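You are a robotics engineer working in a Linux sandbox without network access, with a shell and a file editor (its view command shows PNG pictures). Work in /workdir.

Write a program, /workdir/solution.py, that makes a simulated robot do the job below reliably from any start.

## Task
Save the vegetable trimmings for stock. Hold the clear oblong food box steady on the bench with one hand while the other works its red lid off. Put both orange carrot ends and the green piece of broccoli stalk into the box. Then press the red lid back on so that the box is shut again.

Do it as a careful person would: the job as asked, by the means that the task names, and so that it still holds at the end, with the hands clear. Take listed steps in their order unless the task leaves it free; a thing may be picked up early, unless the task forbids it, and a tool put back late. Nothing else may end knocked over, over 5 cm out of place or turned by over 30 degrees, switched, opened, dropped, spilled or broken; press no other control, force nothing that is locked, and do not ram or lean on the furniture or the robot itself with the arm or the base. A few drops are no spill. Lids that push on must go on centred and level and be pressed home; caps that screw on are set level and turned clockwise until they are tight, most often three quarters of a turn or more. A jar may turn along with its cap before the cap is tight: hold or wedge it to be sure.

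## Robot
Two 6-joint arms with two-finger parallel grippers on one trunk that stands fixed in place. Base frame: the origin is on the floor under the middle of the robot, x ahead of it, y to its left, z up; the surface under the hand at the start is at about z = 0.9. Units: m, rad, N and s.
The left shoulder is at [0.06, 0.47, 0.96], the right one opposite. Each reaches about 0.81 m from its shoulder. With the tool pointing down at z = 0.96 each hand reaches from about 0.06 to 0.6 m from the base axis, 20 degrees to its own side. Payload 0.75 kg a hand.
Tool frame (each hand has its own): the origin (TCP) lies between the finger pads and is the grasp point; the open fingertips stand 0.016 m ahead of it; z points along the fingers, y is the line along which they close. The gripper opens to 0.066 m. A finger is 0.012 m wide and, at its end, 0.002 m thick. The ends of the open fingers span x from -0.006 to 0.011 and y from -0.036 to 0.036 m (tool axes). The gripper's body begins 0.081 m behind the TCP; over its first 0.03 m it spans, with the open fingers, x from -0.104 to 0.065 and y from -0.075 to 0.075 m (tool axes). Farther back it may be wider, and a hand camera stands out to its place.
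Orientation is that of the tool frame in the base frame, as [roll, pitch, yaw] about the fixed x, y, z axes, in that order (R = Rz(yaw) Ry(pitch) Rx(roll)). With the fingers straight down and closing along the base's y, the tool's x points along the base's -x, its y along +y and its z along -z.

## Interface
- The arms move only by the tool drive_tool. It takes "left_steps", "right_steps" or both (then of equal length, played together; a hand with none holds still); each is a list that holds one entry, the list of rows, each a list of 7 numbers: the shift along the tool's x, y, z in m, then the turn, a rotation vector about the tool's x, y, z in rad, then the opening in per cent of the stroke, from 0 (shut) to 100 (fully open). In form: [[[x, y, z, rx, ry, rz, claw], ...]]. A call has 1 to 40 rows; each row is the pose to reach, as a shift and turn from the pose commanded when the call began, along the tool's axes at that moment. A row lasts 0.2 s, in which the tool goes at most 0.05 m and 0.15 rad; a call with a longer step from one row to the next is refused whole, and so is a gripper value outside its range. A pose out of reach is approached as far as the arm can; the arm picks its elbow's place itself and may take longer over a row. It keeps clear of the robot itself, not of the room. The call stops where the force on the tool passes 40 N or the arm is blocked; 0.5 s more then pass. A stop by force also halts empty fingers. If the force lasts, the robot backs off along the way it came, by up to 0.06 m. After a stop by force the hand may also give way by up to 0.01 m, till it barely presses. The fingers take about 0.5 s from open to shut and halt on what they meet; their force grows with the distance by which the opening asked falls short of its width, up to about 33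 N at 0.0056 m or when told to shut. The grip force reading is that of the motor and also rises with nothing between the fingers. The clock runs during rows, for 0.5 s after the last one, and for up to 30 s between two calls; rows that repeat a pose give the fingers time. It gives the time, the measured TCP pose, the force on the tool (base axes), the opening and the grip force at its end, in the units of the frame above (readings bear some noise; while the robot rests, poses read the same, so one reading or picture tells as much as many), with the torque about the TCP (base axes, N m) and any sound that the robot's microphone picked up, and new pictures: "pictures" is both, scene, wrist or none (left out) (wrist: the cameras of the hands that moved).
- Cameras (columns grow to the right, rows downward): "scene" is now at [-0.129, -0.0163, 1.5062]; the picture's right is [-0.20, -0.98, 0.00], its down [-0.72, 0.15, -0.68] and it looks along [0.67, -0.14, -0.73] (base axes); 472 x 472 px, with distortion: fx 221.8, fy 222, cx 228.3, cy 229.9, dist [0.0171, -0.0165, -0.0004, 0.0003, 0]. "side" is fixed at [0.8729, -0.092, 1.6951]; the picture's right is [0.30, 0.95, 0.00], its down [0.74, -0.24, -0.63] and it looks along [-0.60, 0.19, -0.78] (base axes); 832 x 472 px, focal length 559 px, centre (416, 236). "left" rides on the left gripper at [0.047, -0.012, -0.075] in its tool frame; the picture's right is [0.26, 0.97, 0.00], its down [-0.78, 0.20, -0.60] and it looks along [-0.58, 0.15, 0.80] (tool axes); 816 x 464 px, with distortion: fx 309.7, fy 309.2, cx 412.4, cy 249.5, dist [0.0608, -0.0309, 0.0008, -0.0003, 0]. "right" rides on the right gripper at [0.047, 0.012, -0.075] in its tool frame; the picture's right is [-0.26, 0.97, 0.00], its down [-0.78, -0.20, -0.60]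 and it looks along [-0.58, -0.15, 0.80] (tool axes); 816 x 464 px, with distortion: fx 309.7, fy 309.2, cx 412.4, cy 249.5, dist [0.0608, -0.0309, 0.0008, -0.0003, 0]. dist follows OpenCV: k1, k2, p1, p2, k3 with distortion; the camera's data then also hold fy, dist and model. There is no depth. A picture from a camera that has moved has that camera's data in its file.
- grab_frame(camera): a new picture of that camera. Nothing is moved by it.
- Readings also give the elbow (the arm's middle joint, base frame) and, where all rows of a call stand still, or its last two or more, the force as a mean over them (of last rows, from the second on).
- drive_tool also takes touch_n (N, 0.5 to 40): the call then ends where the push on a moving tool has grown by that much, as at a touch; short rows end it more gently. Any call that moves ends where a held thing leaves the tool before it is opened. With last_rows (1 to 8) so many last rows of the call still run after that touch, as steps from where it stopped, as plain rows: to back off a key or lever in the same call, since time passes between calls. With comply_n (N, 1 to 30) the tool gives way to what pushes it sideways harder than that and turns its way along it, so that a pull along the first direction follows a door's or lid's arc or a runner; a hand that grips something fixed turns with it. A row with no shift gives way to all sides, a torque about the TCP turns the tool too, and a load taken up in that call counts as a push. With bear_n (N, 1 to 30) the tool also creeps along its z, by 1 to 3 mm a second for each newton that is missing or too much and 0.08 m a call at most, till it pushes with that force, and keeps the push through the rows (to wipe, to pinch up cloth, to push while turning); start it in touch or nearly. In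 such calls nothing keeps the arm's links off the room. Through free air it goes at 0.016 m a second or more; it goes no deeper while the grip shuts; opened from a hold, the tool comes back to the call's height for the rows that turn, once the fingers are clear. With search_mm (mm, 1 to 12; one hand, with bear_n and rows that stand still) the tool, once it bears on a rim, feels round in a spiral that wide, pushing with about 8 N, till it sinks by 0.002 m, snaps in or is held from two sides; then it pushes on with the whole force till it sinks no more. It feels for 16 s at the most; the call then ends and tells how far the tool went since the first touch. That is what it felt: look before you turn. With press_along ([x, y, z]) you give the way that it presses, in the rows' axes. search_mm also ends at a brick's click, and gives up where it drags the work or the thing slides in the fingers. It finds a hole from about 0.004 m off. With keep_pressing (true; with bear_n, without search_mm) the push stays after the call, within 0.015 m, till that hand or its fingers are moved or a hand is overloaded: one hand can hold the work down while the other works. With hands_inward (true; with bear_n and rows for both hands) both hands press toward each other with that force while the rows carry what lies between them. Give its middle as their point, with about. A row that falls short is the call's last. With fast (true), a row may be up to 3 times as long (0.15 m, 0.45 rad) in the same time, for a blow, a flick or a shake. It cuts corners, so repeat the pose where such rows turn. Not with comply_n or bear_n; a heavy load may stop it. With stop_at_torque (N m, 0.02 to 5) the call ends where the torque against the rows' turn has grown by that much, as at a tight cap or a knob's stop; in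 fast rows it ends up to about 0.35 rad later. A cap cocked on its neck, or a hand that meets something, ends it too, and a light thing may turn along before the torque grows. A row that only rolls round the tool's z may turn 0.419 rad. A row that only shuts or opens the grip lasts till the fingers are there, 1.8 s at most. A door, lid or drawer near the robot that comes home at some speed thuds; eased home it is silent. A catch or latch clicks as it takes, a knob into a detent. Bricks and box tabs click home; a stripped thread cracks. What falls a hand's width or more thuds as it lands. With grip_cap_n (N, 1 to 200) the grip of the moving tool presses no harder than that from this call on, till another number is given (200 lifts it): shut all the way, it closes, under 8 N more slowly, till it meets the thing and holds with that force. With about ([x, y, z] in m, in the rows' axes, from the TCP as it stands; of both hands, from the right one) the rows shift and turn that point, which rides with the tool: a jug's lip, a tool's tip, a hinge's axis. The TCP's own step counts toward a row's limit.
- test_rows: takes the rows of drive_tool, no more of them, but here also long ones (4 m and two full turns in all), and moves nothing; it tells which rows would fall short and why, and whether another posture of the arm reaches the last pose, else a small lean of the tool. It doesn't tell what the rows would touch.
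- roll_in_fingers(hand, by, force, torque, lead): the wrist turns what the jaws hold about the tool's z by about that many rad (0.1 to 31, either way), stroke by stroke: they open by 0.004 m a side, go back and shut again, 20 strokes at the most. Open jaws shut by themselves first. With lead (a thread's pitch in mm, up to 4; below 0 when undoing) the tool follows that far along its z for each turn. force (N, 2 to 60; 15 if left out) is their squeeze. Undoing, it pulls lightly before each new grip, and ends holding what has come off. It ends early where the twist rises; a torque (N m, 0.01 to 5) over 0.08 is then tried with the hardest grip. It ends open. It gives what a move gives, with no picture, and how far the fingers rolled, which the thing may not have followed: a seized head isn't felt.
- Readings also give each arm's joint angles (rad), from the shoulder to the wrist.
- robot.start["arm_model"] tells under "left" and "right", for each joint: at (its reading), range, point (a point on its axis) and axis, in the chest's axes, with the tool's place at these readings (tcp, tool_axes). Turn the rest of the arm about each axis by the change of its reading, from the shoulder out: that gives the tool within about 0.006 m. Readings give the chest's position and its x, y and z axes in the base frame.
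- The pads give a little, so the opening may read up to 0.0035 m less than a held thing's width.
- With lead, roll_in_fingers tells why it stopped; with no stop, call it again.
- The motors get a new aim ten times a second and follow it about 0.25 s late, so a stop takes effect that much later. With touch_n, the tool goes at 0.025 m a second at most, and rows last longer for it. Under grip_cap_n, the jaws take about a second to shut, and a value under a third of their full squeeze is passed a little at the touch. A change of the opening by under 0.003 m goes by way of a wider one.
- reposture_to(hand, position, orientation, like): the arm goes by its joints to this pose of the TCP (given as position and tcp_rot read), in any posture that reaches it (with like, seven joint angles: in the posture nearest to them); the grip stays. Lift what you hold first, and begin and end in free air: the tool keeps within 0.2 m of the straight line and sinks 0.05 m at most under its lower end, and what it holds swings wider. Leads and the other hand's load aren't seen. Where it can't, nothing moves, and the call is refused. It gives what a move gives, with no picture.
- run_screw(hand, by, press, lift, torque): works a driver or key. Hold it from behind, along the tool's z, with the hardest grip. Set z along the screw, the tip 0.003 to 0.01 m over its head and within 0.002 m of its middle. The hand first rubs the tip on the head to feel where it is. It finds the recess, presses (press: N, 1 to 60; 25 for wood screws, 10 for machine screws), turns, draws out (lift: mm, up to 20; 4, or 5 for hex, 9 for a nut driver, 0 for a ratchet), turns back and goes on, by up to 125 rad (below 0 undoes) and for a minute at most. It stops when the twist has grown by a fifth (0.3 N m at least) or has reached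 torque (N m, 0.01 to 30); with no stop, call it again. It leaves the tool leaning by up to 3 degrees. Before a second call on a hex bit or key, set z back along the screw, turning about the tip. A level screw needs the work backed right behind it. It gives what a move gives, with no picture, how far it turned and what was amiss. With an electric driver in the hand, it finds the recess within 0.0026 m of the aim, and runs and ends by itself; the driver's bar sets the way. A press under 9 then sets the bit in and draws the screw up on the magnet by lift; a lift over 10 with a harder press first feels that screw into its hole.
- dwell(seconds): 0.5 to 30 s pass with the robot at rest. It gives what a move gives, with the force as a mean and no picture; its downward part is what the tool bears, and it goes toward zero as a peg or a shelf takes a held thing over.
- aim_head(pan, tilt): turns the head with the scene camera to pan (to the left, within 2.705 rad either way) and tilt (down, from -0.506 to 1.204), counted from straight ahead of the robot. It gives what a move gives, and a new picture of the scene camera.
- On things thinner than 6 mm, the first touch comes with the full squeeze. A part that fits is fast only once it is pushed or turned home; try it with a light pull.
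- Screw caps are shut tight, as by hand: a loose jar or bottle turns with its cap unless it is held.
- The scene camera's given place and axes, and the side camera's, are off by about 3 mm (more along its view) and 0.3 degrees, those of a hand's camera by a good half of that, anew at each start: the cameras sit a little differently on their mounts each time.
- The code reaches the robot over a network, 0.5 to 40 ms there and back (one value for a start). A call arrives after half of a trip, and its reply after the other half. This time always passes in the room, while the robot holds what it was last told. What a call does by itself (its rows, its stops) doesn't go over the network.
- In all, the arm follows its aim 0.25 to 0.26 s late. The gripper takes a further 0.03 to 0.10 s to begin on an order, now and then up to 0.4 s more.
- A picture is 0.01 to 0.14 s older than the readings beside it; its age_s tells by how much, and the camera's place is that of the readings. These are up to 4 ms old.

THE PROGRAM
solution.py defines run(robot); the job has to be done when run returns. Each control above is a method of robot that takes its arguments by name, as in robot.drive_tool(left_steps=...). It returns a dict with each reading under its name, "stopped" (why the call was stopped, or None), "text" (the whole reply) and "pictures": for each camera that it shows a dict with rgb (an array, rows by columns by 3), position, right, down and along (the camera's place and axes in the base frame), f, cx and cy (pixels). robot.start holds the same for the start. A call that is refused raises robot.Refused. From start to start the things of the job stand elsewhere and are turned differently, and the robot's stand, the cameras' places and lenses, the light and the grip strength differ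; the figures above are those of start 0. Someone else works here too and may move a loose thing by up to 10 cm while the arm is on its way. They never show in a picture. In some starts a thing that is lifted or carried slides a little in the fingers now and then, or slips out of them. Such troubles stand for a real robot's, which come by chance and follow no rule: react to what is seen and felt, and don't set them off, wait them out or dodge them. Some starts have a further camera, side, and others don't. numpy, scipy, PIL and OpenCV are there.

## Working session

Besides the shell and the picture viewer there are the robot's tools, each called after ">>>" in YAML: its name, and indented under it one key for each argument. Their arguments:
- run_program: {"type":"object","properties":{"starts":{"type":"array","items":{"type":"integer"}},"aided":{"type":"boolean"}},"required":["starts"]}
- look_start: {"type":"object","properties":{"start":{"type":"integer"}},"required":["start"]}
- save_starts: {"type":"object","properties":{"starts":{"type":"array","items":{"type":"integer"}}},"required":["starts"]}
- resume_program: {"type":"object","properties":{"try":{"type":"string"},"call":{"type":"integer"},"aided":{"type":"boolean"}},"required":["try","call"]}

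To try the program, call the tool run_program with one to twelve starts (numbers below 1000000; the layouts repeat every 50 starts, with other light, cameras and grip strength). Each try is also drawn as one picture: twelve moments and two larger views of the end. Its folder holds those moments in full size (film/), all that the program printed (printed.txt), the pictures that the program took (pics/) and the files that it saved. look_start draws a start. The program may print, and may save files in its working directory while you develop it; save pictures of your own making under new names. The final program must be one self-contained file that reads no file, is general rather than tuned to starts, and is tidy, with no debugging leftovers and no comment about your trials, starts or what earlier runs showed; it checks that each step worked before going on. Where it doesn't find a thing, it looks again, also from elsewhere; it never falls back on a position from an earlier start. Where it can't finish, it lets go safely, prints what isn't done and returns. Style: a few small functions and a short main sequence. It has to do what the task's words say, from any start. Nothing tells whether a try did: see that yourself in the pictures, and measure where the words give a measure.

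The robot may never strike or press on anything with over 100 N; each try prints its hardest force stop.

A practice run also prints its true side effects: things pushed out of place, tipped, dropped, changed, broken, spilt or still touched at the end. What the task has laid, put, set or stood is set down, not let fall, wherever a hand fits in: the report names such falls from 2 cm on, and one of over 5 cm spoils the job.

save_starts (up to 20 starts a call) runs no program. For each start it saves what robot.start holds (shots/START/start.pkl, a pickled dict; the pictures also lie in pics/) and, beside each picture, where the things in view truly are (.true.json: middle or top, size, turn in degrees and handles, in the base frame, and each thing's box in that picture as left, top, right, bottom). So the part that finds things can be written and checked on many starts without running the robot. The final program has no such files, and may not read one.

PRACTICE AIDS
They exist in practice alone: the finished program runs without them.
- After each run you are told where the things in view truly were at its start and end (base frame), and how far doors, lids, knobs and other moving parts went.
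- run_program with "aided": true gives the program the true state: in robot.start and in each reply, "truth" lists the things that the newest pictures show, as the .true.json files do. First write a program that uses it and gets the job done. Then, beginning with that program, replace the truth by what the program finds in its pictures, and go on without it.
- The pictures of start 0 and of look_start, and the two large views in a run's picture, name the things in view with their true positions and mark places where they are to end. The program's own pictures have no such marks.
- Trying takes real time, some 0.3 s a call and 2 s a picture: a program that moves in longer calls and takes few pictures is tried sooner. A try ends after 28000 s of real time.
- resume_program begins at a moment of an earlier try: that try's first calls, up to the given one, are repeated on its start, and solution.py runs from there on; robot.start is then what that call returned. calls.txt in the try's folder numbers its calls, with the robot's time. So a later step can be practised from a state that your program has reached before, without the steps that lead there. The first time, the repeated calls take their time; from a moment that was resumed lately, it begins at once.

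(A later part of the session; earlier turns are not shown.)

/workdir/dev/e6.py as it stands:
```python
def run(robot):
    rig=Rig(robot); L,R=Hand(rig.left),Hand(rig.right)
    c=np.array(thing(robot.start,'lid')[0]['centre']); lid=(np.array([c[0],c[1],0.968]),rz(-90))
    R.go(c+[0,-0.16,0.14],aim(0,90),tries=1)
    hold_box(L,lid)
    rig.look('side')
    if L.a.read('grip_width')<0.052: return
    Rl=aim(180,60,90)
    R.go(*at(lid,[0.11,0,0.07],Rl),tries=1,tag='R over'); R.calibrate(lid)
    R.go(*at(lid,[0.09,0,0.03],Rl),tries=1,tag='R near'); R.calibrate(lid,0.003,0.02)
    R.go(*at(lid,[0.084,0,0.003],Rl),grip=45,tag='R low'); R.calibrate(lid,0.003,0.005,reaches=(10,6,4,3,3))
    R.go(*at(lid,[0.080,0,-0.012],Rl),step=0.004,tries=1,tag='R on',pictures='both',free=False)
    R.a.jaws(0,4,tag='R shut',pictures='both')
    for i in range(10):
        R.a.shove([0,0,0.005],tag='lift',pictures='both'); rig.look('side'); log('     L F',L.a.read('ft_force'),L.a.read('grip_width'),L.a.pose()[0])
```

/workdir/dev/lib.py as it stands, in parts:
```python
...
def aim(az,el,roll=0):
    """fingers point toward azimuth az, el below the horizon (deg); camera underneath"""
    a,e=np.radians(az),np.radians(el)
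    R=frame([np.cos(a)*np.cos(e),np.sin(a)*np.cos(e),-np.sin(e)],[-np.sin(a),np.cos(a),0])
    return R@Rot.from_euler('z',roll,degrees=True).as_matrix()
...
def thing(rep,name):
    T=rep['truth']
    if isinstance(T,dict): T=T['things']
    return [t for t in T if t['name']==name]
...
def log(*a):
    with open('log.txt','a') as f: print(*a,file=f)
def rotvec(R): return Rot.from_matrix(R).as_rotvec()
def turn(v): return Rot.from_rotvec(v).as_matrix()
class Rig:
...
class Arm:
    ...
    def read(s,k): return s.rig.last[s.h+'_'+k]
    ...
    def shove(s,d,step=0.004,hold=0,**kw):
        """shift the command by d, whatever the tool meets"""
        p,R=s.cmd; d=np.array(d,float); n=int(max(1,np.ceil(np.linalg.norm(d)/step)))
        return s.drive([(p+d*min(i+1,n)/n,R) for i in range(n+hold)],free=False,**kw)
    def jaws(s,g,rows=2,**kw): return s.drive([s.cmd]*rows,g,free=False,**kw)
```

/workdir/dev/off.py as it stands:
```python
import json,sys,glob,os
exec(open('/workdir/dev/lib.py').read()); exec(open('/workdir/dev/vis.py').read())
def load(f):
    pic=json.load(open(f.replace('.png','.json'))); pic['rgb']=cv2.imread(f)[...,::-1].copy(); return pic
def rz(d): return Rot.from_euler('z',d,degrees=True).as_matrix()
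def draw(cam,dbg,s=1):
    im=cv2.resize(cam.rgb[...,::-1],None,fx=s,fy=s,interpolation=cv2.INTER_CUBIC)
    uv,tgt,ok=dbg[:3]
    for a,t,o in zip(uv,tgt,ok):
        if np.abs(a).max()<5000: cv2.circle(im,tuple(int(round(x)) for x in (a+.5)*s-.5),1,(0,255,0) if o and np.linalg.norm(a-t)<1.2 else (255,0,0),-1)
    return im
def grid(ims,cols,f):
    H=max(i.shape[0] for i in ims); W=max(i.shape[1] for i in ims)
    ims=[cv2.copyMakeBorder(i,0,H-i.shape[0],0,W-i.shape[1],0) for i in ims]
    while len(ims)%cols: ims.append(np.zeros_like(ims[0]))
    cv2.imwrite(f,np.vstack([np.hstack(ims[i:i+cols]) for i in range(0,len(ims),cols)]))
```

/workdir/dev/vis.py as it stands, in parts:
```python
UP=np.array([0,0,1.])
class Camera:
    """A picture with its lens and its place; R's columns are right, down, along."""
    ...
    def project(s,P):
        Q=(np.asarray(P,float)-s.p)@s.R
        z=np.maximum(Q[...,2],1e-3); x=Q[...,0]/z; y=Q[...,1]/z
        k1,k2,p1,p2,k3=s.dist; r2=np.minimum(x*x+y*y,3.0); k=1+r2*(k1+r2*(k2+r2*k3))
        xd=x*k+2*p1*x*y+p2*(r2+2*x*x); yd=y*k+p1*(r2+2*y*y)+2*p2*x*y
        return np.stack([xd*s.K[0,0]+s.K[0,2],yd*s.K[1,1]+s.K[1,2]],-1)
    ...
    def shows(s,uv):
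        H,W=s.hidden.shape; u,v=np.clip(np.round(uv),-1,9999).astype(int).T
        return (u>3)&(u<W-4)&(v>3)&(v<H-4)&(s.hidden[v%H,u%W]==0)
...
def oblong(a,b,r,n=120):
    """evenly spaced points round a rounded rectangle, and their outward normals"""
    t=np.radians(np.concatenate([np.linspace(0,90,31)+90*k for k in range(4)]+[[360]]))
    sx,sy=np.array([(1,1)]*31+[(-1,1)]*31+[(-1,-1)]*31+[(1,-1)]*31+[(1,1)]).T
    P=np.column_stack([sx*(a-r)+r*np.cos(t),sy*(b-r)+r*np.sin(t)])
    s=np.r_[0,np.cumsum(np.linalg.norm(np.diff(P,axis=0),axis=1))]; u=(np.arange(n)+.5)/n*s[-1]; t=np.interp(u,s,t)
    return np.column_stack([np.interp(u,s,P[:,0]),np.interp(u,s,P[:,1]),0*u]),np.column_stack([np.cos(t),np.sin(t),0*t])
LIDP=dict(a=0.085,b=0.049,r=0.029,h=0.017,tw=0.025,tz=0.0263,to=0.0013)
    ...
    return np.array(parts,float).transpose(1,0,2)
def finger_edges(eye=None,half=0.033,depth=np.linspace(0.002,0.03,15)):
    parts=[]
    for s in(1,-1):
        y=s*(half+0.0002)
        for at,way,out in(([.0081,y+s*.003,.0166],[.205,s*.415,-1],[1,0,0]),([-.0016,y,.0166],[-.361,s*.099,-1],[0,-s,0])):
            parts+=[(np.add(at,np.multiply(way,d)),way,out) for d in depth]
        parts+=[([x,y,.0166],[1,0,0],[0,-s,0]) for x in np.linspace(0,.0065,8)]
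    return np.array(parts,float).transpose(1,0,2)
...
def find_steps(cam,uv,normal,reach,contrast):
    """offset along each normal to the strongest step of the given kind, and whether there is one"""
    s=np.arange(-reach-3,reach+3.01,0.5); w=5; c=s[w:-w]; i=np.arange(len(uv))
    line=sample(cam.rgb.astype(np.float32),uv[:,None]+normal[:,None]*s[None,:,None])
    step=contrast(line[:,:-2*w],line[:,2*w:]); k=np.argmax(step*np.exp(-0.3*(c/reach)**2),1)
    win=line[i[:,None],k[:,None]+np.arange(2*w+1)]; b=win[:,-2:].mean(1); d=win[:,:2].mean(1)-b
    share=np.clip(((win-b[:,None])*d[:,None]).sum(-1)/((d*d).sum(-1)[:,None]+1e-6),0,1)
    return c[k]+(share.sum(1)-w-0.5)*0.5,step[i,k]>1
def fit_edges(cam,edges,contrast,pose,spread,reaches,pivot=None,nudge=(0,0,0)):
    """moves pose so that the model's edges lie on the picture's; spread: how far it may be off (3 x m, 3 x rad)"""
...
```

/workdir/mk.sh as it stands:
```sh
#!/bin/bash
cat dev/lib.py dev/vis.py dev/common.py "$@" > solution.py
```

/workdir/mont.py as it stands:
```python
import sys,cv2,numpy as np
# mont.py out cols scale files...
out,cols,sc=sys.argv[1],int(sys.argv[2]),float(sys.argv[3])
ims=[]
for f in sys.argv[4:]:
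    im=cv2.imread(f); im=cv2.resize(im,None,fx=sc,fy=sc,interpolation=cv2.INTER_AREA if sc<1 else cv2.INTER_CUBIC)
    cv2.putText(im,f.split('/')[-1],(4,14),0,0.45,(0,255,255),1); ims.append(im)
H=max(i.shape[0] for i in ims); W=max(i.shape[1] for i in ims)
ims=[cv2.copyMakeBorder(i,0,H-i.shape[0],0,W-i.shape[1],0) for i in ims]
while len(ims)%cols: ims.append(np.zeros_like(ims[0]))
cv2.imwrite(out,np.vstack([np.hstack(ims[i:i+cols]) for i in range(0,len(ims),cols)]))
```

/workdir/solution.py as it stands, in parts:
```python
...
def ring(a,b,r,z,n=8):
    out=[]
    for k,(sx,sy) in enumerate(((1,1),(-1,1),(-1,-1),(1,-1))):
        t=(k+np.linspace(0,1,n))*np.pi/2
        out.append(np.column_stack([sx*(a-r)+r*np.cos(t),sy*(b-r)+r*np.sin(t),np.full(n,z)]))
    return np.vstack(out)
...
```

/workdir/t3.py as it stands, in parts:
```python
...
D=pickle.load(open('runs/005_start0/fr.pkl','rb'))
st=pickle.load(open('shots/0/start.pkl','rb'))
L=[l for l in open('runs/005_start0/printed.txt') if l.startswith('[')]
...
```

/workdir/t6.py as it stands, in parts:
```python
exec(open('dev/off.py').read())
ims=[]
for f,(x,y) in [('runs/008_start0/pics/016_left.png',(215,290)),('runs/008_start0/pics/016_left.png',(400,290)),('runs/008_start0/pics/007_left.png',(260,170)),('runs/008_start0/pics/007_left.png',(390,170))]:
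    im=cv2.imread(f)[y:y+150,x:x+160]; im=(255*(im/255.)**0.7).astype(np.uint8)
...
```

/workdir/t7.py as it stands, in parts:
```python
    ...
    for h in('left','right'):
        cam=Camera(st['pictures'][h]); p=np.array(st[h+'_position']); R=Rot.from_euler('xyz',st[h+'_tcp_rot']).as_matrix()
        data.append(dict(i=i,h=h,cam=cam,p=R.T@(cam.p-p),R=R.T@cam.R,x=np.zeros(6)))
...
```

View /workdir/v/a.png

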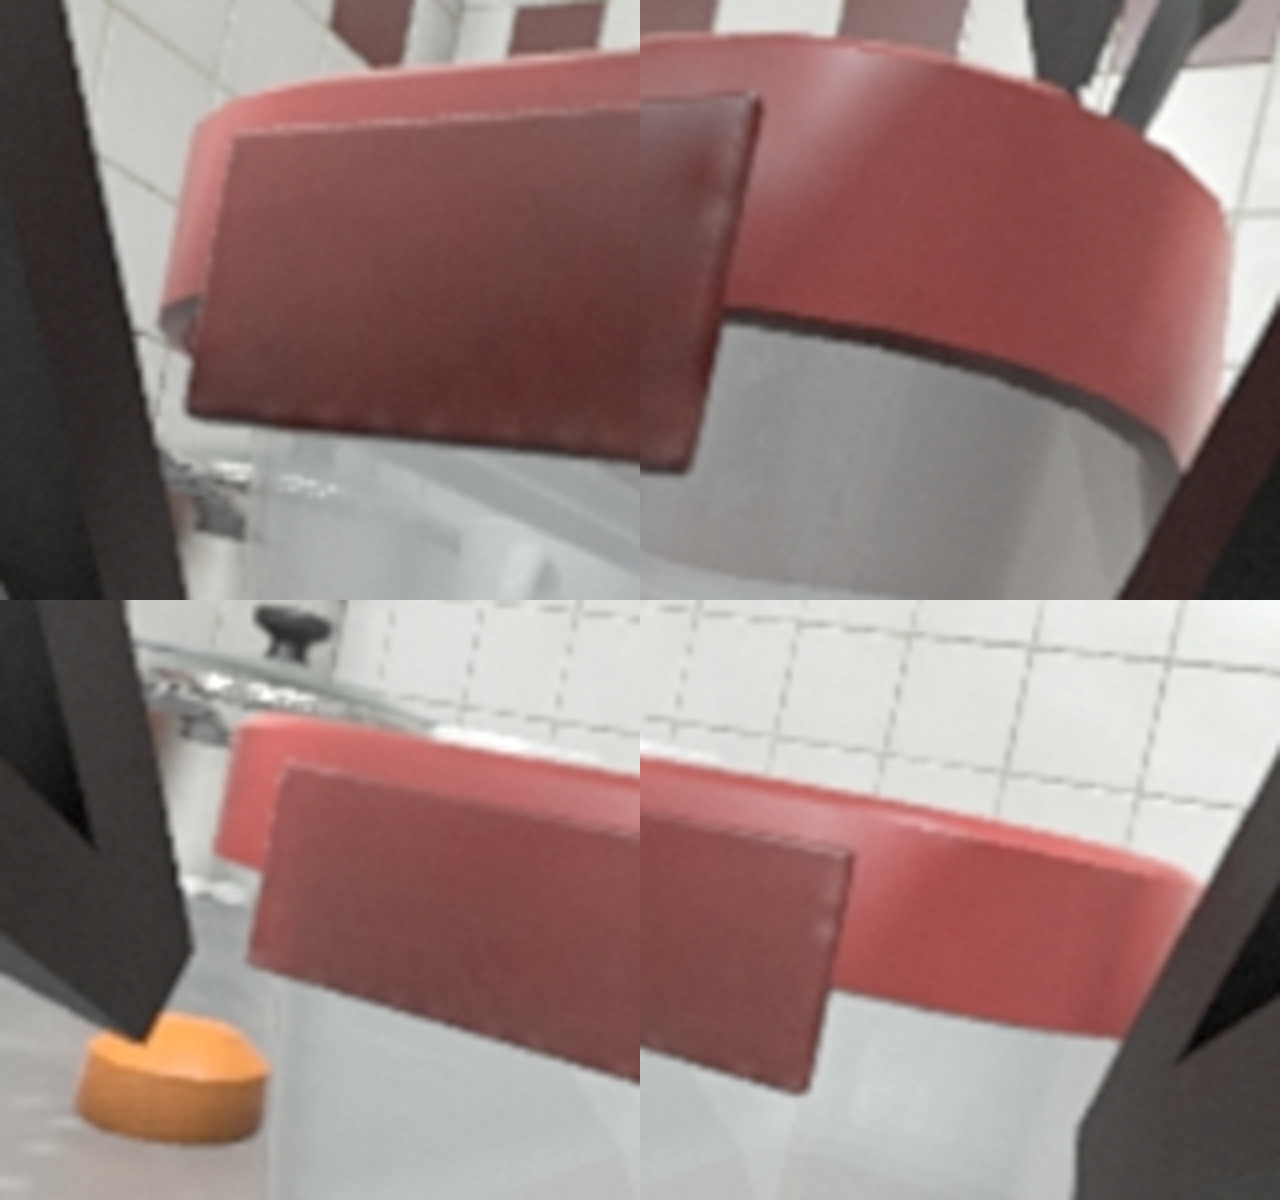

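```bash
cd /workdir; python3 - <<'E'
s=open('dev/vis.py').read()
a=s.index('LIDP='); b=s.index('def finger_edges')
s=s[:a]+'''LIDP=dict(a=0.085,b=0.049,r=0.029,h=0.017,c=0.0015,i=0.003,tw=0.025,tz=0.0263,to=0.0013,tt=0.002)
def lid_edges(eye,Q=None,like=None):
    """red outline of the lid as seen from eye (lid frame): points, tangents, directions away from the red"""
    Q=Q or LIDP; P,N=oblong(Q['a'],Q['b'],Q['r']); T=np.cross(UP,N); facing=((eye-P)*N).sum(1)
    if like is not None: facing=((eye-oblong(like['a'],like['b'],like['r'])[0])*N).sum(1)
    K=like or Q
    front=facing>0; bevel=facing*K['c']+(eye[2]+K['c'])*K['i']>0
    low=front&(eye[2]>-0.017); parts=[]
    for end in(1,-1):
        x=end*(Q['a']+Q['to']); back=x-end*Q['tt']
        if end*eye[0]>0.088:
            low&=~((end*P[:,0]>0.07)&(np.abs(P[:,1])<0.029))
            parts+=[([x if eye[2]>-0.026 else back,y,-Q['tz']],[0,1,0],-UP) for y in np.linspace(-.9,.9,14)*Q['tw']]
            parts+=[([back if y*eye[1]>0.025 else x,y*Q['tw'],-Q['tz']+z],UP,[0,y,0]) for y in(1,-1) for z in(.0015,.003,.0045,.006)]
    for i in np.flatnonzero(front!=np.roll(front,1)):
        k=facing[i]/(facing[i]-facing[i-1]); at=P[i]+k*(P[i-1]-P[i])
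        parts+=[(at-UP*z*Q['h'],UP,N[i]) for z in(.25,.45,.65,.85)]
    for ring,on in((P-UP*Q['c'],front!=bevel),(P-N*Q['i'],bevel!=(eye[2]>0))):
        parts+=list(zip(ring[on],T[on],N[on]+UP))
    parts+=[(p-UP*Q['h'],t,-UP) for p,t in zip(P[low],T[low])]
    return np.array(parts,float).transpose(1,0,2)
def hide_fingers(cam,p,R,half):
    for s in(1,-1):
        y=s*half; d=np.linspace(0,0.06,7)[:,None]
        X=np.vstack([[.0081,y+s*.003,.0166]+d*[.205,s*.415,-1],[-.0016,y,.0166]+d*[-.361,s*.099,-1],[[.0081,y,.0166]]])
        cv2.fillConvexPoly(cam.hidden,cv2.convexHull(cam.project(X@R.T+p).round().astype(np.int32)),1)
    cam.hidden=cv2.dilate(cam.hidden,np.ones((9,9),np.uint8))
'''+s[b:]
open('dev/vis.py','w').write(s)
E
cat > t9.py <<'E'
exec(open('dev/off.py').read())
st=pickle.load(open('shots/0/start.pkl','rb'))
M={}
for h in('left','right'):
    c=Camera(st['pictures'][h]); p=np.array(st[h+'_position']); R=Rot.from_euler('xyz',st[h+'_tcp_rot']).as_matrix(); M[h]=R.T@(c.p-p),R.T@c.R
OFF={'left':([-2.8,3,-.5],[1.3,0,-2.7]),'right':([2,-3,3],[-2,-1.5,.6])}
fs=['runs/008_start0/pics/%03d_left.png'%i for i in(5,7,12,16)]+['runs/007_start0/pics/%03d_left.png'%i for i in(5,8,13)]+sorted(glob.glob('runs/005_start0/pics/*[tt].png'))[2:]+sorted(glob.glob('runs/004_start0/pics/*right.png'))[1:]
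fs=[f for f in fs if 'left' in f or 'right' in f]
V=[]; lid=(np.array([.36,-.142,.968]),rz(-90))
for f in fs:
    h='left' if 'left' in f else 'right'; mp,mR=M[h]
    cam=Camera(load(f)); R=cam.R@mR.T; p=cam.p-R@mp
    (pt,Rt),n,fr,dbg=fit_edges(cam,finger_edges,leaves_dark,(p,R),[.002]*3+[.004]*3,(20,12,6,3),pivot=cam.p)
    if fr<0.6: continue
    hide_fingers(cam,pt,Rt,0.033)
    S=turn(np.radians(OFF[h][1])).T; guess=(pt+S@(lid[0]-p-np.array(OFF[h][0])/1000),S@lid[1])
    V.append(dict(f=f,cam=cam,p=p,pt=pt,guess=guess))
def refit(v,Q,first):
    v['pose'],v['n'],v['fr'],v['dbg']=max((fit_edges(v['cam'],lambda e:lid_edges(e,Q),leaves_red,v['guess'],[.005]*3+[.02]*3,(12,8,5,3,3),pivot=v['pt'],nudge=d) for d in [[0,0,0],[0,.004,0],[0,-.004,0]]),key=lambda x:x[1])
Q=dict(LIDP); keys=['b','r','h','c','i','tw','tz','to','tt']; Q0=dict(Q)
for it in range(5):
    for v in V: refit(v,Q,it==0)
    good=[v for v in V if v['fr']>0.5 and v['n']>35]; K=len(keys); N=K+6*len(good); H=np.zeros((N,N)); g=np.zeros(N)
    H[:K,:K]=np.eye(K)/.002**2; g[:K]=np.array([Q[k]-Q0[k] for k in keys])/.002**2
    for j,v in enumerate(good):
        cam=v['cam']; p,R=v['pose']; eye=R.T@(cam.p-p); X,T,O=lid_edges(eye,Q)
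        uv=cam.project(X@R.T+p); t=cam.project((X+1e-4*T)@R.T+p)-uv; o=cam.project((X+1e-4*O)@R.T+p)-uv
        n=np.column_stack([t[:,1],-t[:,0]]); n*=(np.sign((n*o).sum(1))/(np.linalg.norm(n,axis=1)+1e-12))[:,None]
        off,ok=find_steps(cam,uv,n,5,leaves_red); tg=uv+n*off[:,None]; ok&=cam.shows(tg)
        def res(q,x): return ((cam.project(lid_edges(eye,q,Q)[0]@(turn(x[3:])@R).T+p+x[:3])-tg)*n).sum(1)*ok
        r=res(Q,np.zeros(6)); J=np.column_stack([(res({**Q,k:Q[k]+1e-5},np.zeros(6))-r)/1e-5 for k in keys]+[(res(Q,d)-r)/1e-5 for d in np.eye(6)*1e-5])
        w=1/(1+(r/1.0)**2); ix=np.r_[0:K,K+6*j:K+6*j+6]; H[np.ix_(ix,ix)]+=J.T@(J*w[:,None]); g[ix]+=J.T@(w*r); H[ix[K:],ix[K:]]+=np.array([1/.005**2]*3+[1/.02**2]*3)
    d=-np.linalg.solve(H,g)
    for k,x in zip(keys,d): Q[k]+=x
    print(len(good),{k:round(float(x),5) for k,x in Q.items()})
for v in V:
    pl,Rl=v['pose']; S=lid[1]@Rl.T
    print(v['f'][5:].replace('_start0/pics',''),'eye',(Rl.T@(v['cam'].p-pl)).round(2),'dp',((lid[0]+S@(v['pt']-pl)-v['p'])*1000).round(1),np.degrees(rotvec(S)).round(1),v['n'],round(v['fr'],2),np.sqrt(np.mean(np.minimum(v['dbg'][-1]**2,1.44))).round(2))
grid([draw(v['cam'],v['dbg'],2)[60:760,400:1200] for v in V[:4]],2,'v/a.png')
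E
time python3 t9.py
```

```text
24 {'a': 0.085, 'b': 0.04921, 'r': 0.03026, 'h': 0.01697, 'c': 0.00158, 'i': 0.00239, 'tw': 0.02516, 'tz': 0.02672, 'to': 0.00034, 'tt': 0.00193}
26 {'a': 0.085, 'b': 0.04931, 'r': 0.03098, 'h': 0.01706, 'c': 0.00174, 'i': 0.00242, 'tw': 0.0252, 'tz': 0.0269, 'to': -0.00016, 'tt': 0.00127}
29 {'a': 0.085, 'b': 0.04932, 'r': 0.03106, 'h': 0.01707, 'c': 0.00178, 'i': 0.00241, 'tw': 0.02521, 'tz': 0.02696, 'to': -0.00027, 'tt': 0.00115}
29 {'a': 0.085, 'b': 0.04931, 'r': 0.03106, 'h': 0.01707, 'c': 0.00178, 'i': 0.00239, 'tw': 0.0252, 'tz': 0.02696, 'to': -0.00029, 'tt': 0.0012}
29 {'a': 0.085, 'b': 0.04931, 'r': 0.03109, 'h': 0.01707, 'c': 0.00178, 'i': 0.00237, 'tw': 0.0252, 'tz': 0.02696, 'to': -0.0003, 'tt': 0.00112}
008/005_left.png eye [-0.21 -0.06  0.03] dp [-2.   1.5 -1.9] [ 1.5  0.1 -2.4] 93 0.9 0.47
008/007_left.png eye [-0.19 -0.06 -0.01] dp [-2.9 -0.3 -2.3] [ 1.3  0.1 -2.8] 63 1.0 0.2
008/012_left.png eye [-0.17 -0.06 -0.04] dp [-3.7 -1.3 -1.8] [ 1.1 -0.1 -2.9] 59 0.82 0.39
008/016_left.png eye [-0.15 -0.05 -0.04] dp [-9.6  2.9 -2.7] [ 1.  -0.2 -1.5] 54 0.96 0.49
007/005_left.png eye [-0.22 -0.01  0.03] dp [-2.1  1.9 -1.3] [ 1.1  0.1 -2.5] 123 0.99 0.24
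007/008_left.png eye [-0.19 -0.01 -0.03] dp [-3.2  0.3 -1.6] [ 1.1 -0.2 -2.7] 48 0.92 0.47
007/013_left.png eye [-0.18 -0.01 -0.05] dp [-3.8 -0.3 -1.1] [ 1.  -0.2 -2.7] 50 0.96 0.44
005/005_right.png eye [ 0.09 -0.06  0.15] dp [ 0.2 -2.7  4.4] [-1.6 -1.4  1. ] 40 0.82 0.5
005/009_right.png eye [ 0.08 -0.05  0.16] dp [ 2.2 -0.6  0.2] [-3.  -1.5  0.5] 46 0.96 0.52
005/013_right.png eye [ 0.1  -0.05  0.14] dp [ 0.4 -2.7  2.6] [-2.3 -1.4  0.9] 28 0.78 0.54
005/016_right.png eye [ 0.09 -0.04  0.15] dp [ 1.5 -1.8  2. ] [-2.3 -1.4  0.8] 41 0.89 0.37
005/020_right.png eye [ 0.08 -0.05  0.14] dp [ 1.5 -1.7  1.2] [-2.1 -1.4  0.7] 33 0.92 0.51
005/023_right.png eye [ 0.08 -0.05  0.14] dp [ 2.7 -0.6  0.6] [-2.9 -1.4  0.9] 37 0.97 0.33
005/027_right.png eye [ 0.09 -0.05  0.14] dp [ 1.4 -2.   2.5] [-2.1 -1.5  1.1] 38 0.9 0.38
005/030_right.png eye [ 0.08 -0.05  0.14] dp [ 1.3 -2.1  1.7] [-1.7 -1.4  0.7] 36 0.97 0.43
005/034_right.png eye [ 0.08 -0.05  0.14] dp [ 1.6 -1.6  1.8] [-2.1 -1.4  0.7] 34 0.97 0.41
005/037_right.png eye [ 0.08 -0.05  0.14] dp [ 1.1 -2.4  2. ] [-1.6 -1.4  0.6] 36 0.97 0.42
005/041_right.png eye [ 0.09 -0.05  0.14] dp [ 1.8 -2.   1.7] [-2.1 -1.5  0.9] 34 0.94 0.46
005/044_right.png eye [ 0.09 -0.04  0.15] dp [ 2.  -1.4  0.9] [-2.4 -1.5  0.9] 35 0.95 0.49
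005/048_right.png eye [ 0.09 -0.05  0.15] dp [ 1.4 -2.1  2.4] [-2.  -1.4  0.9] 34 0.94 0.41
005/051_right.png eye [ 0.08 -0.05  0.15] dp [ 2.3 -1.   0.7] [-2.6 -1.4  0.8] 34 0.89 0.55
005/055_right.png eye [ 0.09 -0.05  0.15] dp [ 1.8 -1.6  1.9] [-2.3 -1.4  0.9] 33 0.97 0.42
005/062_left.png eye [-0.26 -0.02  0.04] dp [-1.7  3.3 -2.1] [ 1.1  0.2 -2.4] 135 1.0 0.19
005/066_left.png eye [-0.25 -0.02  0.06] dp [-1.7  3.6 -1.6] [ 1.2  0.  -2.3] 135 1.0 0.15
005/069_left.png eye [-0.27 -0.01  0.05] dp [-1.2  3.3 -1.8] [ 1.1  0.3 -2.4] 135 1.0 0.17
005/073_left.png eye [-0.25 -0.01  0.06] dp [-1.5  3.4 -1.9] [ 1.2  0.  -2.3] 135 1.0 0.16
005/077_left.png eye [-0.27 -0.    0.04] dp [-1.4  3.3 -1.8] [ 1.1  0.3 -2.4] 135 1.0 0.16
005/080_left.png eye [-0.27 -0.    0.05] dp [-1.4  3.2 -1.8] [ 1.2  0.2 -2.4] 133 1.0 0.16
005/084_left.png eye [-0.26 -0.01  0.05] dp [-1.7  3.6 -1.6] [ 1.1  0.1 -2.4] 135 1.0 0.15
005/087_left.png eye [-0.27 -0.01  0.05] dp [-1.5  3.5 -1.8] [ 1.1  0.1 -2.4] 135 1.0 0.16
005/091_left.png eye [-0.26 -0.01  0.05] dp [-1.6  3.5 -1.8] [ 1.1  0.2 -2.3] 135 1.0 0.17
005/094_left.png eye [-0.26 -0.01  0.05] dp [-1.4  3.5 -1.9] [ 1.2  0.1 -2.4] 135 1.0 0.2
005/098_left.png eye [-0.26 -0.01  0.05] dp [-1.6  3.2 -1.9] [ 1.2  0.1 -2.4] 135 1.0 0.18
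005/101_left.png eye [-0.27 -0.01  0.05] dp [-1.4  3.4 -1.7] [ 1.2  0.2 -2.4] 135 1.0 0.17
005/105_left.png eye [-0.26 -0.01  0.05] dp [-1.4  3.6 -1.8] [ 1.2  0.2 -2.3] 135 1.0 0.17
005/108_left.png eye [-0.26 -0.01  0.05] dp [-1.5  3.4 -1.6] [ 1.2  0.1 -2.4] 135 1.0 0.17
005/112_left.png eye [-0.27 -0.01  0.05] dp [-1.5  3.3 -1.7] [ 1.1  0.1 -2.4] 135 1.0 0.16
real	0m9.074s
user	0m9.026s
sys	0m0.124s
```

```bash
cd /workdir; sed -i 's/^LIDP=.*/LIDP=dict(a=0.085,b=0.0493,r=0.031,h=0.017,c=0.0018,i=0.0024,tw=0.0252,tz=0.027,to=-0.0003,tt=0.0012)/' dev/vis.py
cat > dev/common.py <<'E'
def rz(d): return Rot.from_euler('z',d,degrees=True).as_matrix()
TIP=np.array([0.0032,0,0.0166])
class Hand:
    """arm with a calibration: true = read + dp, dR @ read"""
    def __init__(s,arm):
        s.a=arm; s.dp=np.zeros(3); s.dR=np.eye(3); s.mounted=0
        c=Camera(arm.rig.robot.start['pictures'][arm.h]); st=arm.rig.robot.start
        s.mount=None
    def pose(s):
        p,R=s.a.pose(); return p+s.dp,s.dR@R
    def go(s,p,R,**kw): return s.a.go(p-s.dp,s.dR.T@R,**kw)
    def look(s):
        cam=s.a.rig.look(s.a.h); half=s.a.read('grip_width')/2
        if s.mount is None or (s.mounted<0.97 and half>0.0325):
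            (p,R),n,fr,_=fit_edges(cam,finger_edges,leaves_dark,s.a.pose(),[.002]*3+[.004]*3,(20,12,6,3),pivot=cam.p)
            if fr>s.mounted or s.mount is None: s.mount=R.T@(cam.p-p),R.T@cam.R; s.mounted=fr; log('   mount',s.a.h,(s.mount[0]*1000).round(1),round(fr,2))
        p,R=s.pose(); cam.p=p+R@s.mount[0]; cam.R=R@s.mount[1]; hide_fingers(cam,p,R,half); return cam
    def see(s,lid,sp,sr,cam=None):
        cam=cam or s.look(); tcp=s.pose()[0]; k=min(sp,0.01); reaches=(24,16,10,6,4,3,3) if sp>0.004 else (12,8,5,3,3)
        nud=[[0,0,0]]+[d*k*sg for d in np.eye(3) for sg in(1,-1)]
        return max((fit_edges(cam,lid_edges,leaves_red,lid,[sp]*3+[sr]*3,reaches,pivot=tcp,nudge=d) for d in nud),key=lambda x:x[1])
    def calibrate(s,lid,sp=0.01,sr=0.06):
        (p,R),n,fr,dbg=s.see(lid,sp,sr); tcp=s.pose()[0]; S=lid[1]@R.T
        s.dp=s.dp+lid[0]+S@(tcp-p)-tcp; s.dR=S@s.dR
        log('   calib',s.a.h,(s.dp*1000).round(1),np.degrees(rotvec(s.dR)).round(1),n,round(fr,2),'tip',s.tip_in(lid))
    def report(s,lid,sp=0.004,sr=0.05):
        (p,R),n,fr,dbg=s.see(lid,sp,sr)
        log('   sees',s.a.h,(lid[1].T@(p-lid[0])*1000).round(1),np.degrees(rotvec(lid[1].T@R)).round(1),n,round(fr,2),'tip',s.tip_in((p,R))); return p,R
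    def tip_in(s,lid):
        p,R=s.pose(); return (lid[1].T@(p+R@TIP-lid[0])*1000).round(1)
def at(lid,tip,Rl):
    """TCP pose whose fingertips are at tip (lid frame) with orientation Rl (lid frame)"""
    p,R=lid; Rt=R@Rl
    return p+R@np.array(tip)-Rt@TIP,Rt
def hold_box(L,lid,phi=39,al=15,z=-0.0612,side=1,deep=0.0):
    # lid frame x points from the left end to the right end; side=+1: hand swung toward -y(lid) = toward the robot
    Rl=aim(side*al,phi); a=np.radians(al); fw=np.array([np.cos(a),side*np.sin(a),0]); u=np.array([-np.sin(a),side*np.cos(a),0])
    A=np.array([-0.0565,-side*0.036,0]); B=np.array([-0.071,side*0.022,0])
    c=u*((A+B)@u/2)+fw*(B@fw+0.0055+deep-0.003)+[0,0,z]; log('target',c*1000)
    L.go(*at(lid,c-fw*0.08+[0,0,0.14],Rl),tries=1,tag='L over'); L.calibrate(lid)
    L.go(*at(lid,c-fw*0.06+[0,0,0.075],Rl),tries=1,tag='L near'); L.calibrate(lid,0.004,0.02)
    for d in(0.05,0.032,0.016):
        L.go(*at(lid,c-Rl[:,2]*d,Rl),tries=1,step=0.008,tag='L low'); L.calibrate(lid,0.003,0.005)
        log('      lateral',(L.tip_in(lid)-c*1000)@u)
    L.go(*at(lid,c,Rl),tag='L in',step=0.004,tries=1,pictures='both'); L.report(lid)
    L.a.jaws(76,4,tag='L shut',pictures='both'); return L.report(lid)
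E
cat > dev/e7.py <<'E'
def run(robot):
    rig=Rig(robot); L,R=Hand(rig.left),Hand(rig.right)
    c=np.array(thing(robot.start,'lid')[0]['centre']); lid=(np.array([c[0],c[1],0.968]),rz(-90))
    R.go(c+[0,-0.16,0.14],aim(0,90),tries=1); R.calibrate(lid)
    lid=hold_box(L,lid)
    rig.look('side')
    if L.a.read('grip_width')<0.054: return
    Rl=aim(90,90)
    R.go(*at(lid,[0.085,0,0.06],Rl),tries=1,tag='R over'); R.calibrate(lid)
    R.go(*at(lid,[0.079,0,0.03],Rl),tries=1,grip=50,tag='R near'); R.calibrate(lid,0.003,0.02)
    R.go(*at(lid,[0.079,0,0.008],Rl),tries=1,step=0.008,tag='R low'); R.calibrate(lid,0.003,0.005)
    R.go(*at(lid,[0.079,0,-0.007],Rl),step=0.004,tries=1,tag='R on',pictures='both',free=False); R.report(lid)
    R.a.jaws(0,4,tag='R shut',pictures='both'); R.report(lid); L.report(lid)
    for i in range(12):
        R.a.shove([0,0,0.004],tag='lift',pictures='both'); rig.look('side'); log('     L F',L.a.read('ft_force'),L.a.read('grip_width'),L.a.pose()[0]); L.report(lid,0.004,0.1)
E
./mk.sh dev/e7.py
```

```text
(no output)
```

>>> run_program:
  starts: [0]
  aided: true

```text
start 0: the program ran to its end; ended at 15 s after 17 calls; force stops 0; side effects: none; picture: runs/009_start0/film.png
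truly, at the start (base frame, m): food box middle [0.36, -0.142, 0.93], turned -90.0 degrees; carrot end middle [0.446, -0.118, 0.908], turned -151.0 degrees; broccoli stalk middle [0.321, 0.084, 0.909], turned -32.0 degrees; carrot end middle [0.54, -0.091, 0.908], turned 0.0 degrees; lid middle [0.36, -0.142, 0.959], turned -90.0 degrees; worn scouring pad middle [0.6, 0.5, 0.905]; sponge middle [0.585, 0.298, 0.916]; coffee mug middle [0.58, -0.431, 0.947], turned 110.0 degrees
truly, at the end (base frame, m): food box middle [0.341, -0.166, 0.93], turned -112.0 degrees; carrot end middle [0.446, -0.118, 0.908], turned -151.0 degrees; broccoli stalk middle [0.321, 0.084, 0.909], turned -32.0 degrees; carrot end middle [0.54, -0.091, 0.908], turned 0.0 degrees; lid middle [0.341, -0.166, 0.959], turned -112.0 degrees; coffee mug middle [0.58, -0.431, 0.947], turned 110.0 degrees; dirty plate middle [0.675, 0.078, 0.912], turned -90.0 degrees; saucepan lid middle [0.732, -0.452, 1.015], turned 115.0 degrees; saucepan middle [0.697, -0.377, 0.949], turned 115.0 degrees; left cupboard door middle [0.309, -0.179, 0.513], turned to 0.0 degrees (shut 0.0, open 95.0); kitchen timer middle [0.77, -0.142, 0.917], turned -90.0 degrees; dial middle [0.77, -0.142, 0.948], turned to 0.0 degrees (shut 0.0, open 355.0); plastic tumbler middle [0.765, -0.262, 0.946], turned -90.0 degrees; top drawer middle [0.443, 0.312, 0.741], slid to 0.0 (shut 0.0, open 0.42); sponge middle [0.585, 0.298, 0.916]
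truly, parts that move: top drawer slides from 0 (shut) to 420 (open) mm: 0 at the start, 0 to 0 on the way, 0 at the end; dial turns from 0 (shut) to 355 (open) degrees: 0 at the start, 0 to 0 on the way, 0 at the end; left cupboard door turns from 0 (shut) to 95 (open) degrees: 0 at the start, 0 to 0 on the way, 0 at the end
```

```bash
cd /workdir; cat runs/009*/log.txt | sed -E 's/ +/ /g' | cut -c1-230; ls runs/009*/pics/*left.png; python3 mont.py v/a.png 2 1 $(ls runs/009*/pics/*left.png | tail -6)
```

```text
[1] right t=1.6 p=[ 0.3599 -0.3021 1.0978] cmd-p=[ 2.3 -0.2 -5.8] F=[1.0, 0.2, 6.9] w=0.066 gf=0.1 
 off [-0.1 -0.1 -1.2] [-0.2 0.3 0.1]
 mount right [ 48.1 13. -77.3] 1.0
 calib right [ 1.3 -10.4 2.4] [-2.2 -1.2 0.3] 40 0.63 tip [171.2 -1.7 115.6]
target [-60.8495 -6.2228 -61.2 ]
[3] L over left t=5.8 p=[0.3265 0.0079 1.0474] cmd-p=[ 4.4 -4.3 6.9] F=[-7.6, 10.6, -3.0] w=0.066 gf=0.2 
 off [ -3.8 1.3 -12.3] [ 1.8 0.3 -0. ]
 mount left [ 49.3 -12.8 -75.7] 0.99
 calib left [-0.5 3.7 -1.8] [ 1.6 -0.1 -2. ] 131 0.97 tip [-143.8 -31.6 64. ]
[5] L near left t=7.2 p=[ 0.3404 -0.0171 0.998 ] cmd-p=[ 0.1 -1.1 0.1] F=[2.4, -1.6, 5.7] w=0.066 gf=0.0 
 off [ 4.5 -0.7 1.5] [-0.3 -0.3 0.2]
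 calib left [-1.7 1.7 -2.2] [ 1.3 0.2 -2.4] 107 0.99 tip [-115.9 -18.5 15. ]
[7] L low left t=9.4 p=[ 0.3418 -0.0337 0.9535] cmd-p=[ 2.9 -4.2 4.4] F=[-6.7, 12.7, 2.0] w=0.066 gf=0.1 
 off [-0.8 1.1 0.1] [-0.1 0.2 0.2]
 calib left [-2.6 0.3 -2.4] [ 1.3 0.2 -2.5] 75 0.97 tip [-98.1 -18. -29.8]
 lateral -1.734749889908164
[9] L low left t=10.7 p=[ 0.3486 -0.0475 0.9408] cmd-p=[ 1.4 -3.4 5.5] F=[-7.3, 11.8, 2.8] w=0.066 gf=0.0 
 off [ 1.5 -0.5 -1.5] [ 0.1 -0.1 0.3]
 calib left [-2.8 0. -2.6] [ 1.3 0.1 -2.5] 46 0.87 tip [-84.1 -11.3 -42.7]
 lateral 1.1134865147933017
[11] L low left t=11.8 p=[ 0.353 -0.0584 0.9332] cmd-p=[-1.1 -3.9 4.8] F=[-8.6, 11.9, 2.1] w=0.066 gf=0.0 
 off [2.4 0.3 0.8] [ 0.3 -0.2 -0.2]
 calib left [-2.8 -0.2 -2.6] [ 1.3 0.1 -2.5] 46 0.9 tip [-72.9 -7. -50.4]
 lateral 2.368194262688067
[13] L in left t=13.5 p=[ 0.3531 -0.0691 0.9218] cmd-p=[-0.4 -5.1 5.3] F=[-8.7, 12.2, 2.0] w=0.066 gf=0.0 food box [0.36, -0.143, 0.93] y-90.0 t0 | lid [0.36, -0.143, 0.959] y-90.0 t0
 off [-0.7 1.3 -0.6] [-0.3 0.2 0.1]
 sees left [ 0.2 0.4 -1. ] [-0.3 0.7 0.3] 47 0.92 tip [-61.6 -6.8 -61.5]
[15] L shut left t=15.2 p=[ 0.3536 -0.0703 0.9223] cmd-p=[-0.9 -3.9 4.8] F=[-3.9, 7.4, 4.0] w=0.0499 gf=0.1 food box [0.341, -0.166, 0.93] y-112.0 t0 | lid [0.341, -0.166, 0.959] y-112.0 t0
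 sees left [0. 0. 0.] [0. 0. 0.] 0 0.0 tip [-60.9 -6.5 -61.2]
runs/009_start0/pics/000_left.png
runs/009_start0/pics/005_left.png
runs/009_start0/pics/007_left.png
runs/009_start0/pics/009_left.png
runs/009_start0/pics/011_left.png
runs/009_start0/pics/014_left.png
runs/009_start0/pics/015_left.png
runs/009_start0/pics/016_left.png
runs/009_start0/pics/017_left.png
runs/009_start0/pics/018_left.png
```

View /workdir/v/a.png

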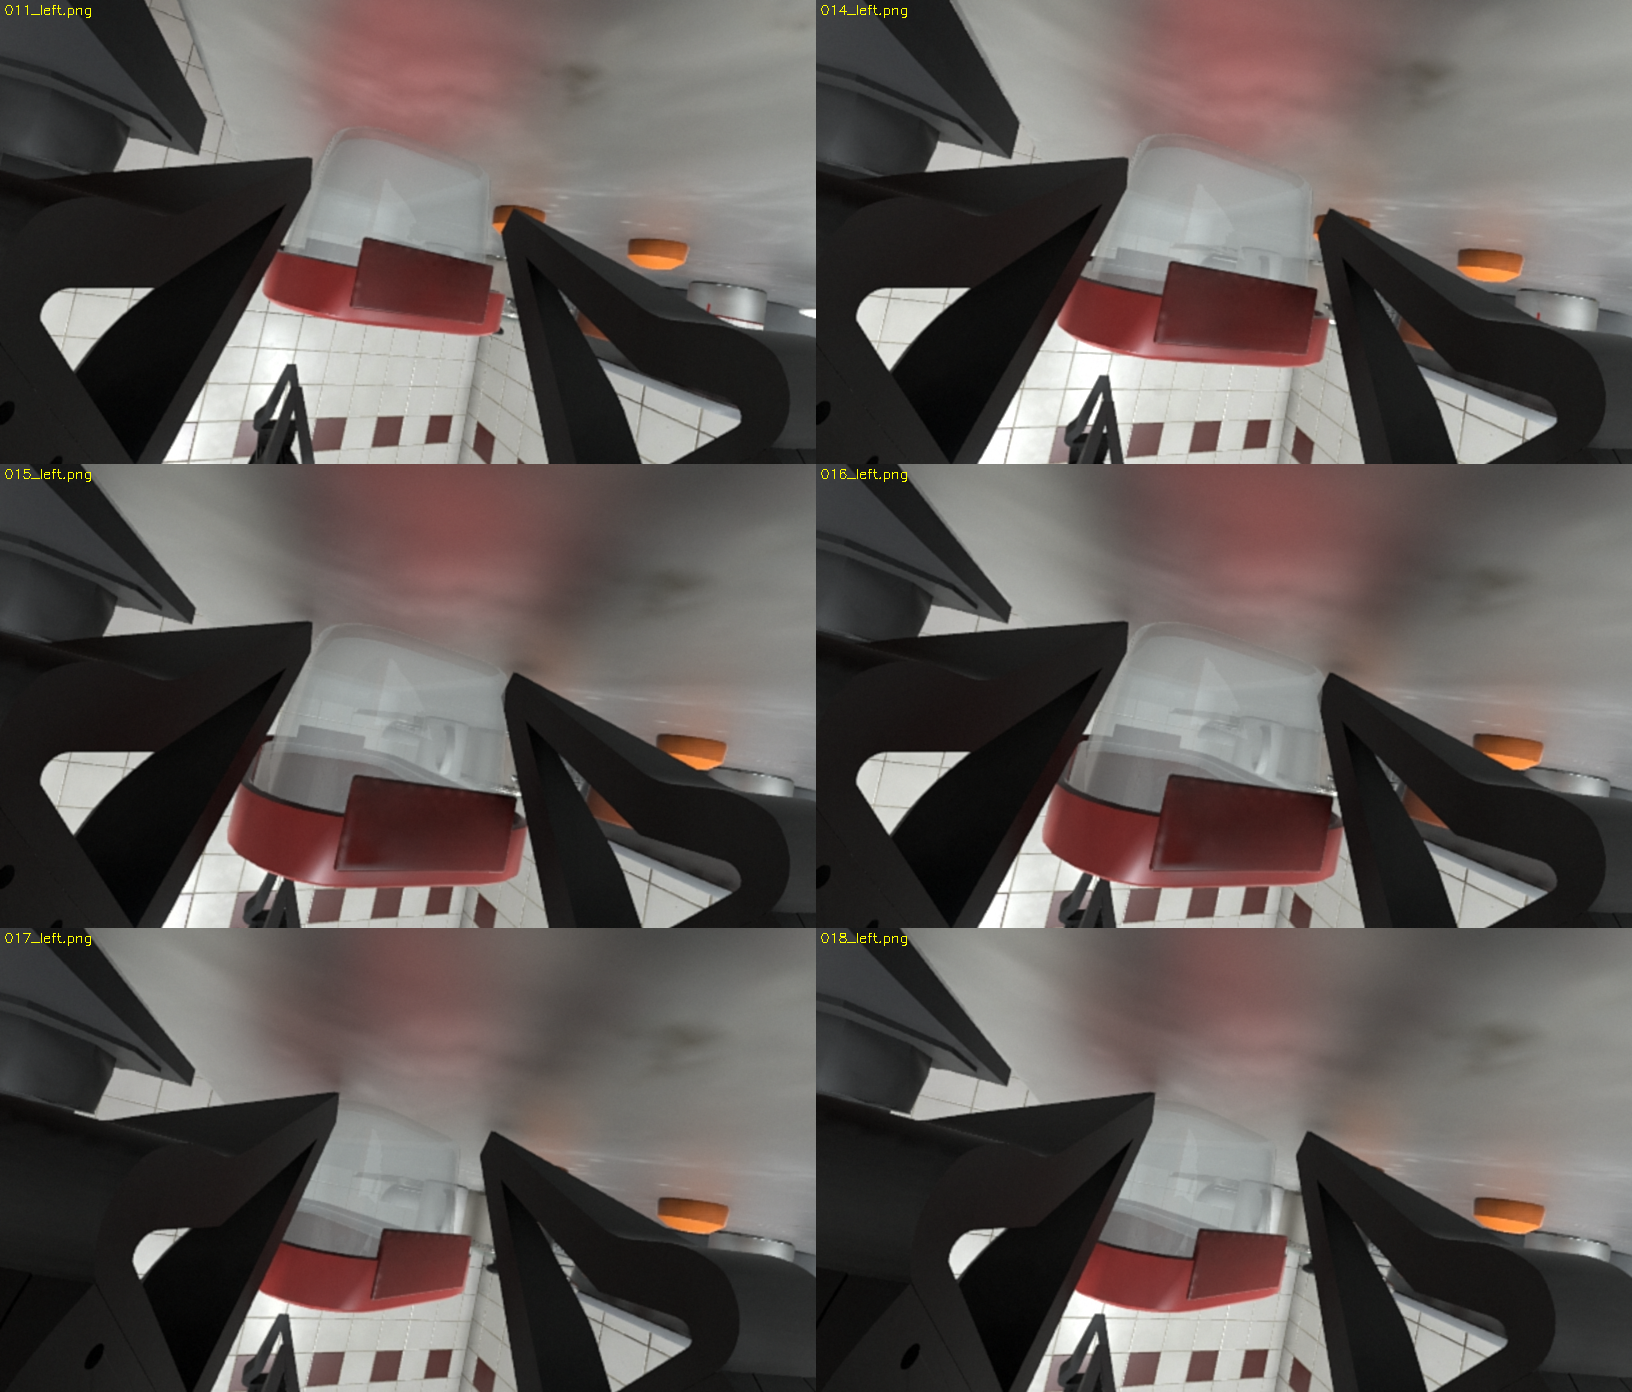

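```bash
cd /workdir; sed -n '/^def run/,$p' runs/007*/solution.py; grep -vE "^ +off" runs/007*/log.txt | sed -E 's/ +/ /g; s/cmd-p=\[[^]]*\]//; s/F=\[[^]]*\]//' | cut -c1-200
```

```text
def run(robot):
    rig=Rig(robot); L,R=rig.left,rig.right
    c=np.array(thing(robot.start,'lid')[0]['centre']); lid0=(np.array([c[0],c[1],0.968]),rz(-90))
    R.go(c+[0,-0.18,0.14],aim(0,90),tries=1)
    lid,Rl=to_box(L,lid0)
    L.go(*at(lid,[-0.056,0,-0.060],Rl),tag='L in',step=0.004,tries=1,pictures='both')
    lid=see_lid(L,*lid); log('TIP',tip_in(L,lid))
    for g in range(95,55,-5):
        L.jaws(g,2,tag='g%d'%g,pictures='wrist',grip_cap_n=5); lid=see_lid(L,*lid); log('TIP',tip_in(L,lid))
    L.jaws(0,4,pictures='wrist',grip_cap_n=200); lid=see_lid(L,*lid); log('TIP',tip_in(L,lid))
    L.shove([0,0,0.04],pictures='both'); lid=see_lid(L,*lid); log('TIP',tip_in(L,lid)); rig.look('side')
[1] right t=1.8 p=[ 0.3613 -0.3216 1.0989]   w=0.066 gf=0.1 
[2] L over left t=6.0 p=[0.3587 0.0192 1.0496]   w=0.066 gf=0.0 
[3] L near left t=7.2 p=[ 0.362 -0.0118 0.9906]   w=0.066 gf=0.0 
 lid seen [ 8.5 -5.6 5.1] [-1.1 0. 2.6] 130 131 0.33
[5] L low left t=8.6 p=[ 0.3636 -0.0407 0.9346]   w=0.066 gf=0.2 
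[6] L low left t=9.4 p=[ 0.3635 -0.0425 0.9339]   w=0.066 gf=0.0 
 lid seen [-0.4 5. 5.9] [-4.2 -0.1 -0.1] 123 157 0.35
[8] L lower left t=10.9 p=[ 0.3664 -0.0573 0.9236]   w=0.066 gf=0.1 
[9] L lower left t=11.6 p=[ 0.3655 -0.0572 0.9222]   w=0.066 gf=0.1 
[10] L lower left t=12.3 p=[ 0.3633 -0.0568 0.9204]   w=0.066 gf=0.0 
 lid seen [ 4.8 -6. 7.3] [-3.2 0.4 0.1] 77 165 0.56
[12] L in left t=15.0 p=[ 0.3692 -0.0895 0.9314]   w=0.066 gf=0.2 food box [0.367, -0.163, 0.93] y-89.0 t0 | lid [0.367, -0.163, 0.959] y-89.0 t0
 lid seen [ 5.8 -15.4 -1.2] [-0.9 0.9 3.1] 90 177 0.48
TIP [-72.3 -0.8 -53.2]
[14] g95 left t=16.3 p=[ 0.3689 -0.0905 0.9319]   w=0.0619 gf=0.6 food box [0.367, -0.166, 0.93] y-89.0 t0 | lid [0.367, -0.166, 0.959] y-89.0 t0
 lid seen [-4.5 -2.3 -0.6] [ 0.2 -1.8 -3.3] 87 161 0.39
TIP [-72.9 -2.2 -52. ]
[16] g90 left t=17.6 p=[ 0.369 -0.0907 0.9321]   w=0.06 gf=0.1 food box [0.367, -0.168, 0.93] y-89.0 t0 | lid [0.367, -0.168, 0.959] y-89.0 t0
 lid seen [-0.3 -1.9 2.1] [-1.4 -0.1 -0.9] 107 184 0.42
TIP [-76.1 -2.7 -51.7]
[18] g85 left t=18.9 p=[ 0.3689 -0.0912 0.9327]   w=0.0562 gf=0.5 food box [0.366, -0.17, 0.93] y-90.0 t0 | lid [0.366, -0.17, 0.959] y-90.0 t0
 lid seen [-1.7 -0.8 5.5] [-3.9 -0.5 -2. ] 104 178 0.41
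TIP [-80.7 -4. -51. ]
[20] g80 left t=20.1 p=[ 0.369 -0.0904 0.9318]   w=0.0521 gf=0.1 food box [0.366, -0.172, 0.93] y-90.0 t0 | lid [0.366, -0.172, 0.959] y-90.0 t0
 lid seen [-1.9 -1.2 0.2] [ 0.1 -0.2 -1.1] 96 175 0.45
TIP [-82.9 -3.6 -51.8]
[22] g75 left t=21.8 p=[ 0.369 -0.0907 0.9319]   w=0.0492 gf=0.1 food box [0.367, -0.173, 0.93] y-89.0 t0 | lid [0.367, -0.173, 0.959] y-89.0 t0
 lid seen [-0.8 -2.2 -0.3] [0.2 0.3 1.8] 99 174 0.43
TIP [-84.5 -0.2 -51.3]
[24] g70 left t=23.6 p=[ 0.3689 -0.0909 0.932 ]   w=0.0458 gf=0.7 food box [0.367, -0.175, 0.93] y-90.0 t0 | lid [0.367, -0.175, 0.959] y-90.0 t0
 lid seen [-2.9 -1.6 -1.2] [ 0.8 -0.5 -2.3] 96 176 0.5
TIP [-84.8 -0.9 -51. ]
[26] g65 left t=25.1 p=[ 0.3689 -0.0915 0.933 ]   w=0.0451 gf=4.9 ['heard: pop'] food box [0.366, -0.176, 0.93] y-90.0 t0 | lid [0.366, -0.176, 0.961] y-90.0 t0
 lid seen [ 0. -0.6 2.2] [-0.8 -0.1 0.1] 96 175 0.53
TIP [-85.7 -0.9 -50.8]
[28] g60 left t=26.3 p=[ 0.3689 -0.0916 0.9329]   w=0.0451 gf=5.3 food box [0.366, -0.176, 0.93] y-90.0 t0 | lid [0.366, -0.176, 0.961] y-90.0 t0
 lid seen [-0.2 0.2 0.4] [-0.4 0. -0.2] 97 176 0.52
TIP [-85.9 -0.9 -50.9]
[30] left t=28.1 p=[ 0.3688 -0.0916 0.9327]   w=0.0442 gf=30.5 food box [0.366, -0.176, 0.931] y-90.0 t1 | lid [0.366, -0.175, 0.962] y-90.0 t1
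 lid seen [-0.2 0.3 -0.6] [ 0.1 -0. -0.3] 96 174 0.56
TIP [-85.5 -1.2 -50.7]
[32] left t=30.9 p=[ 0.3686 -0.0916 0.9412]   w=0.0442 gf=29.7 food box [0.367, -0.176, 0.934] y-89.0 t1 | lid [0.368, -0.176, 0.967] y-89.0 t2
 lid seen [ 1. -1.7 6.6] [ 1.9 1.4 -0.3] 92 173 0.54
TIP [-85.4 -1.3 -51.6]
```

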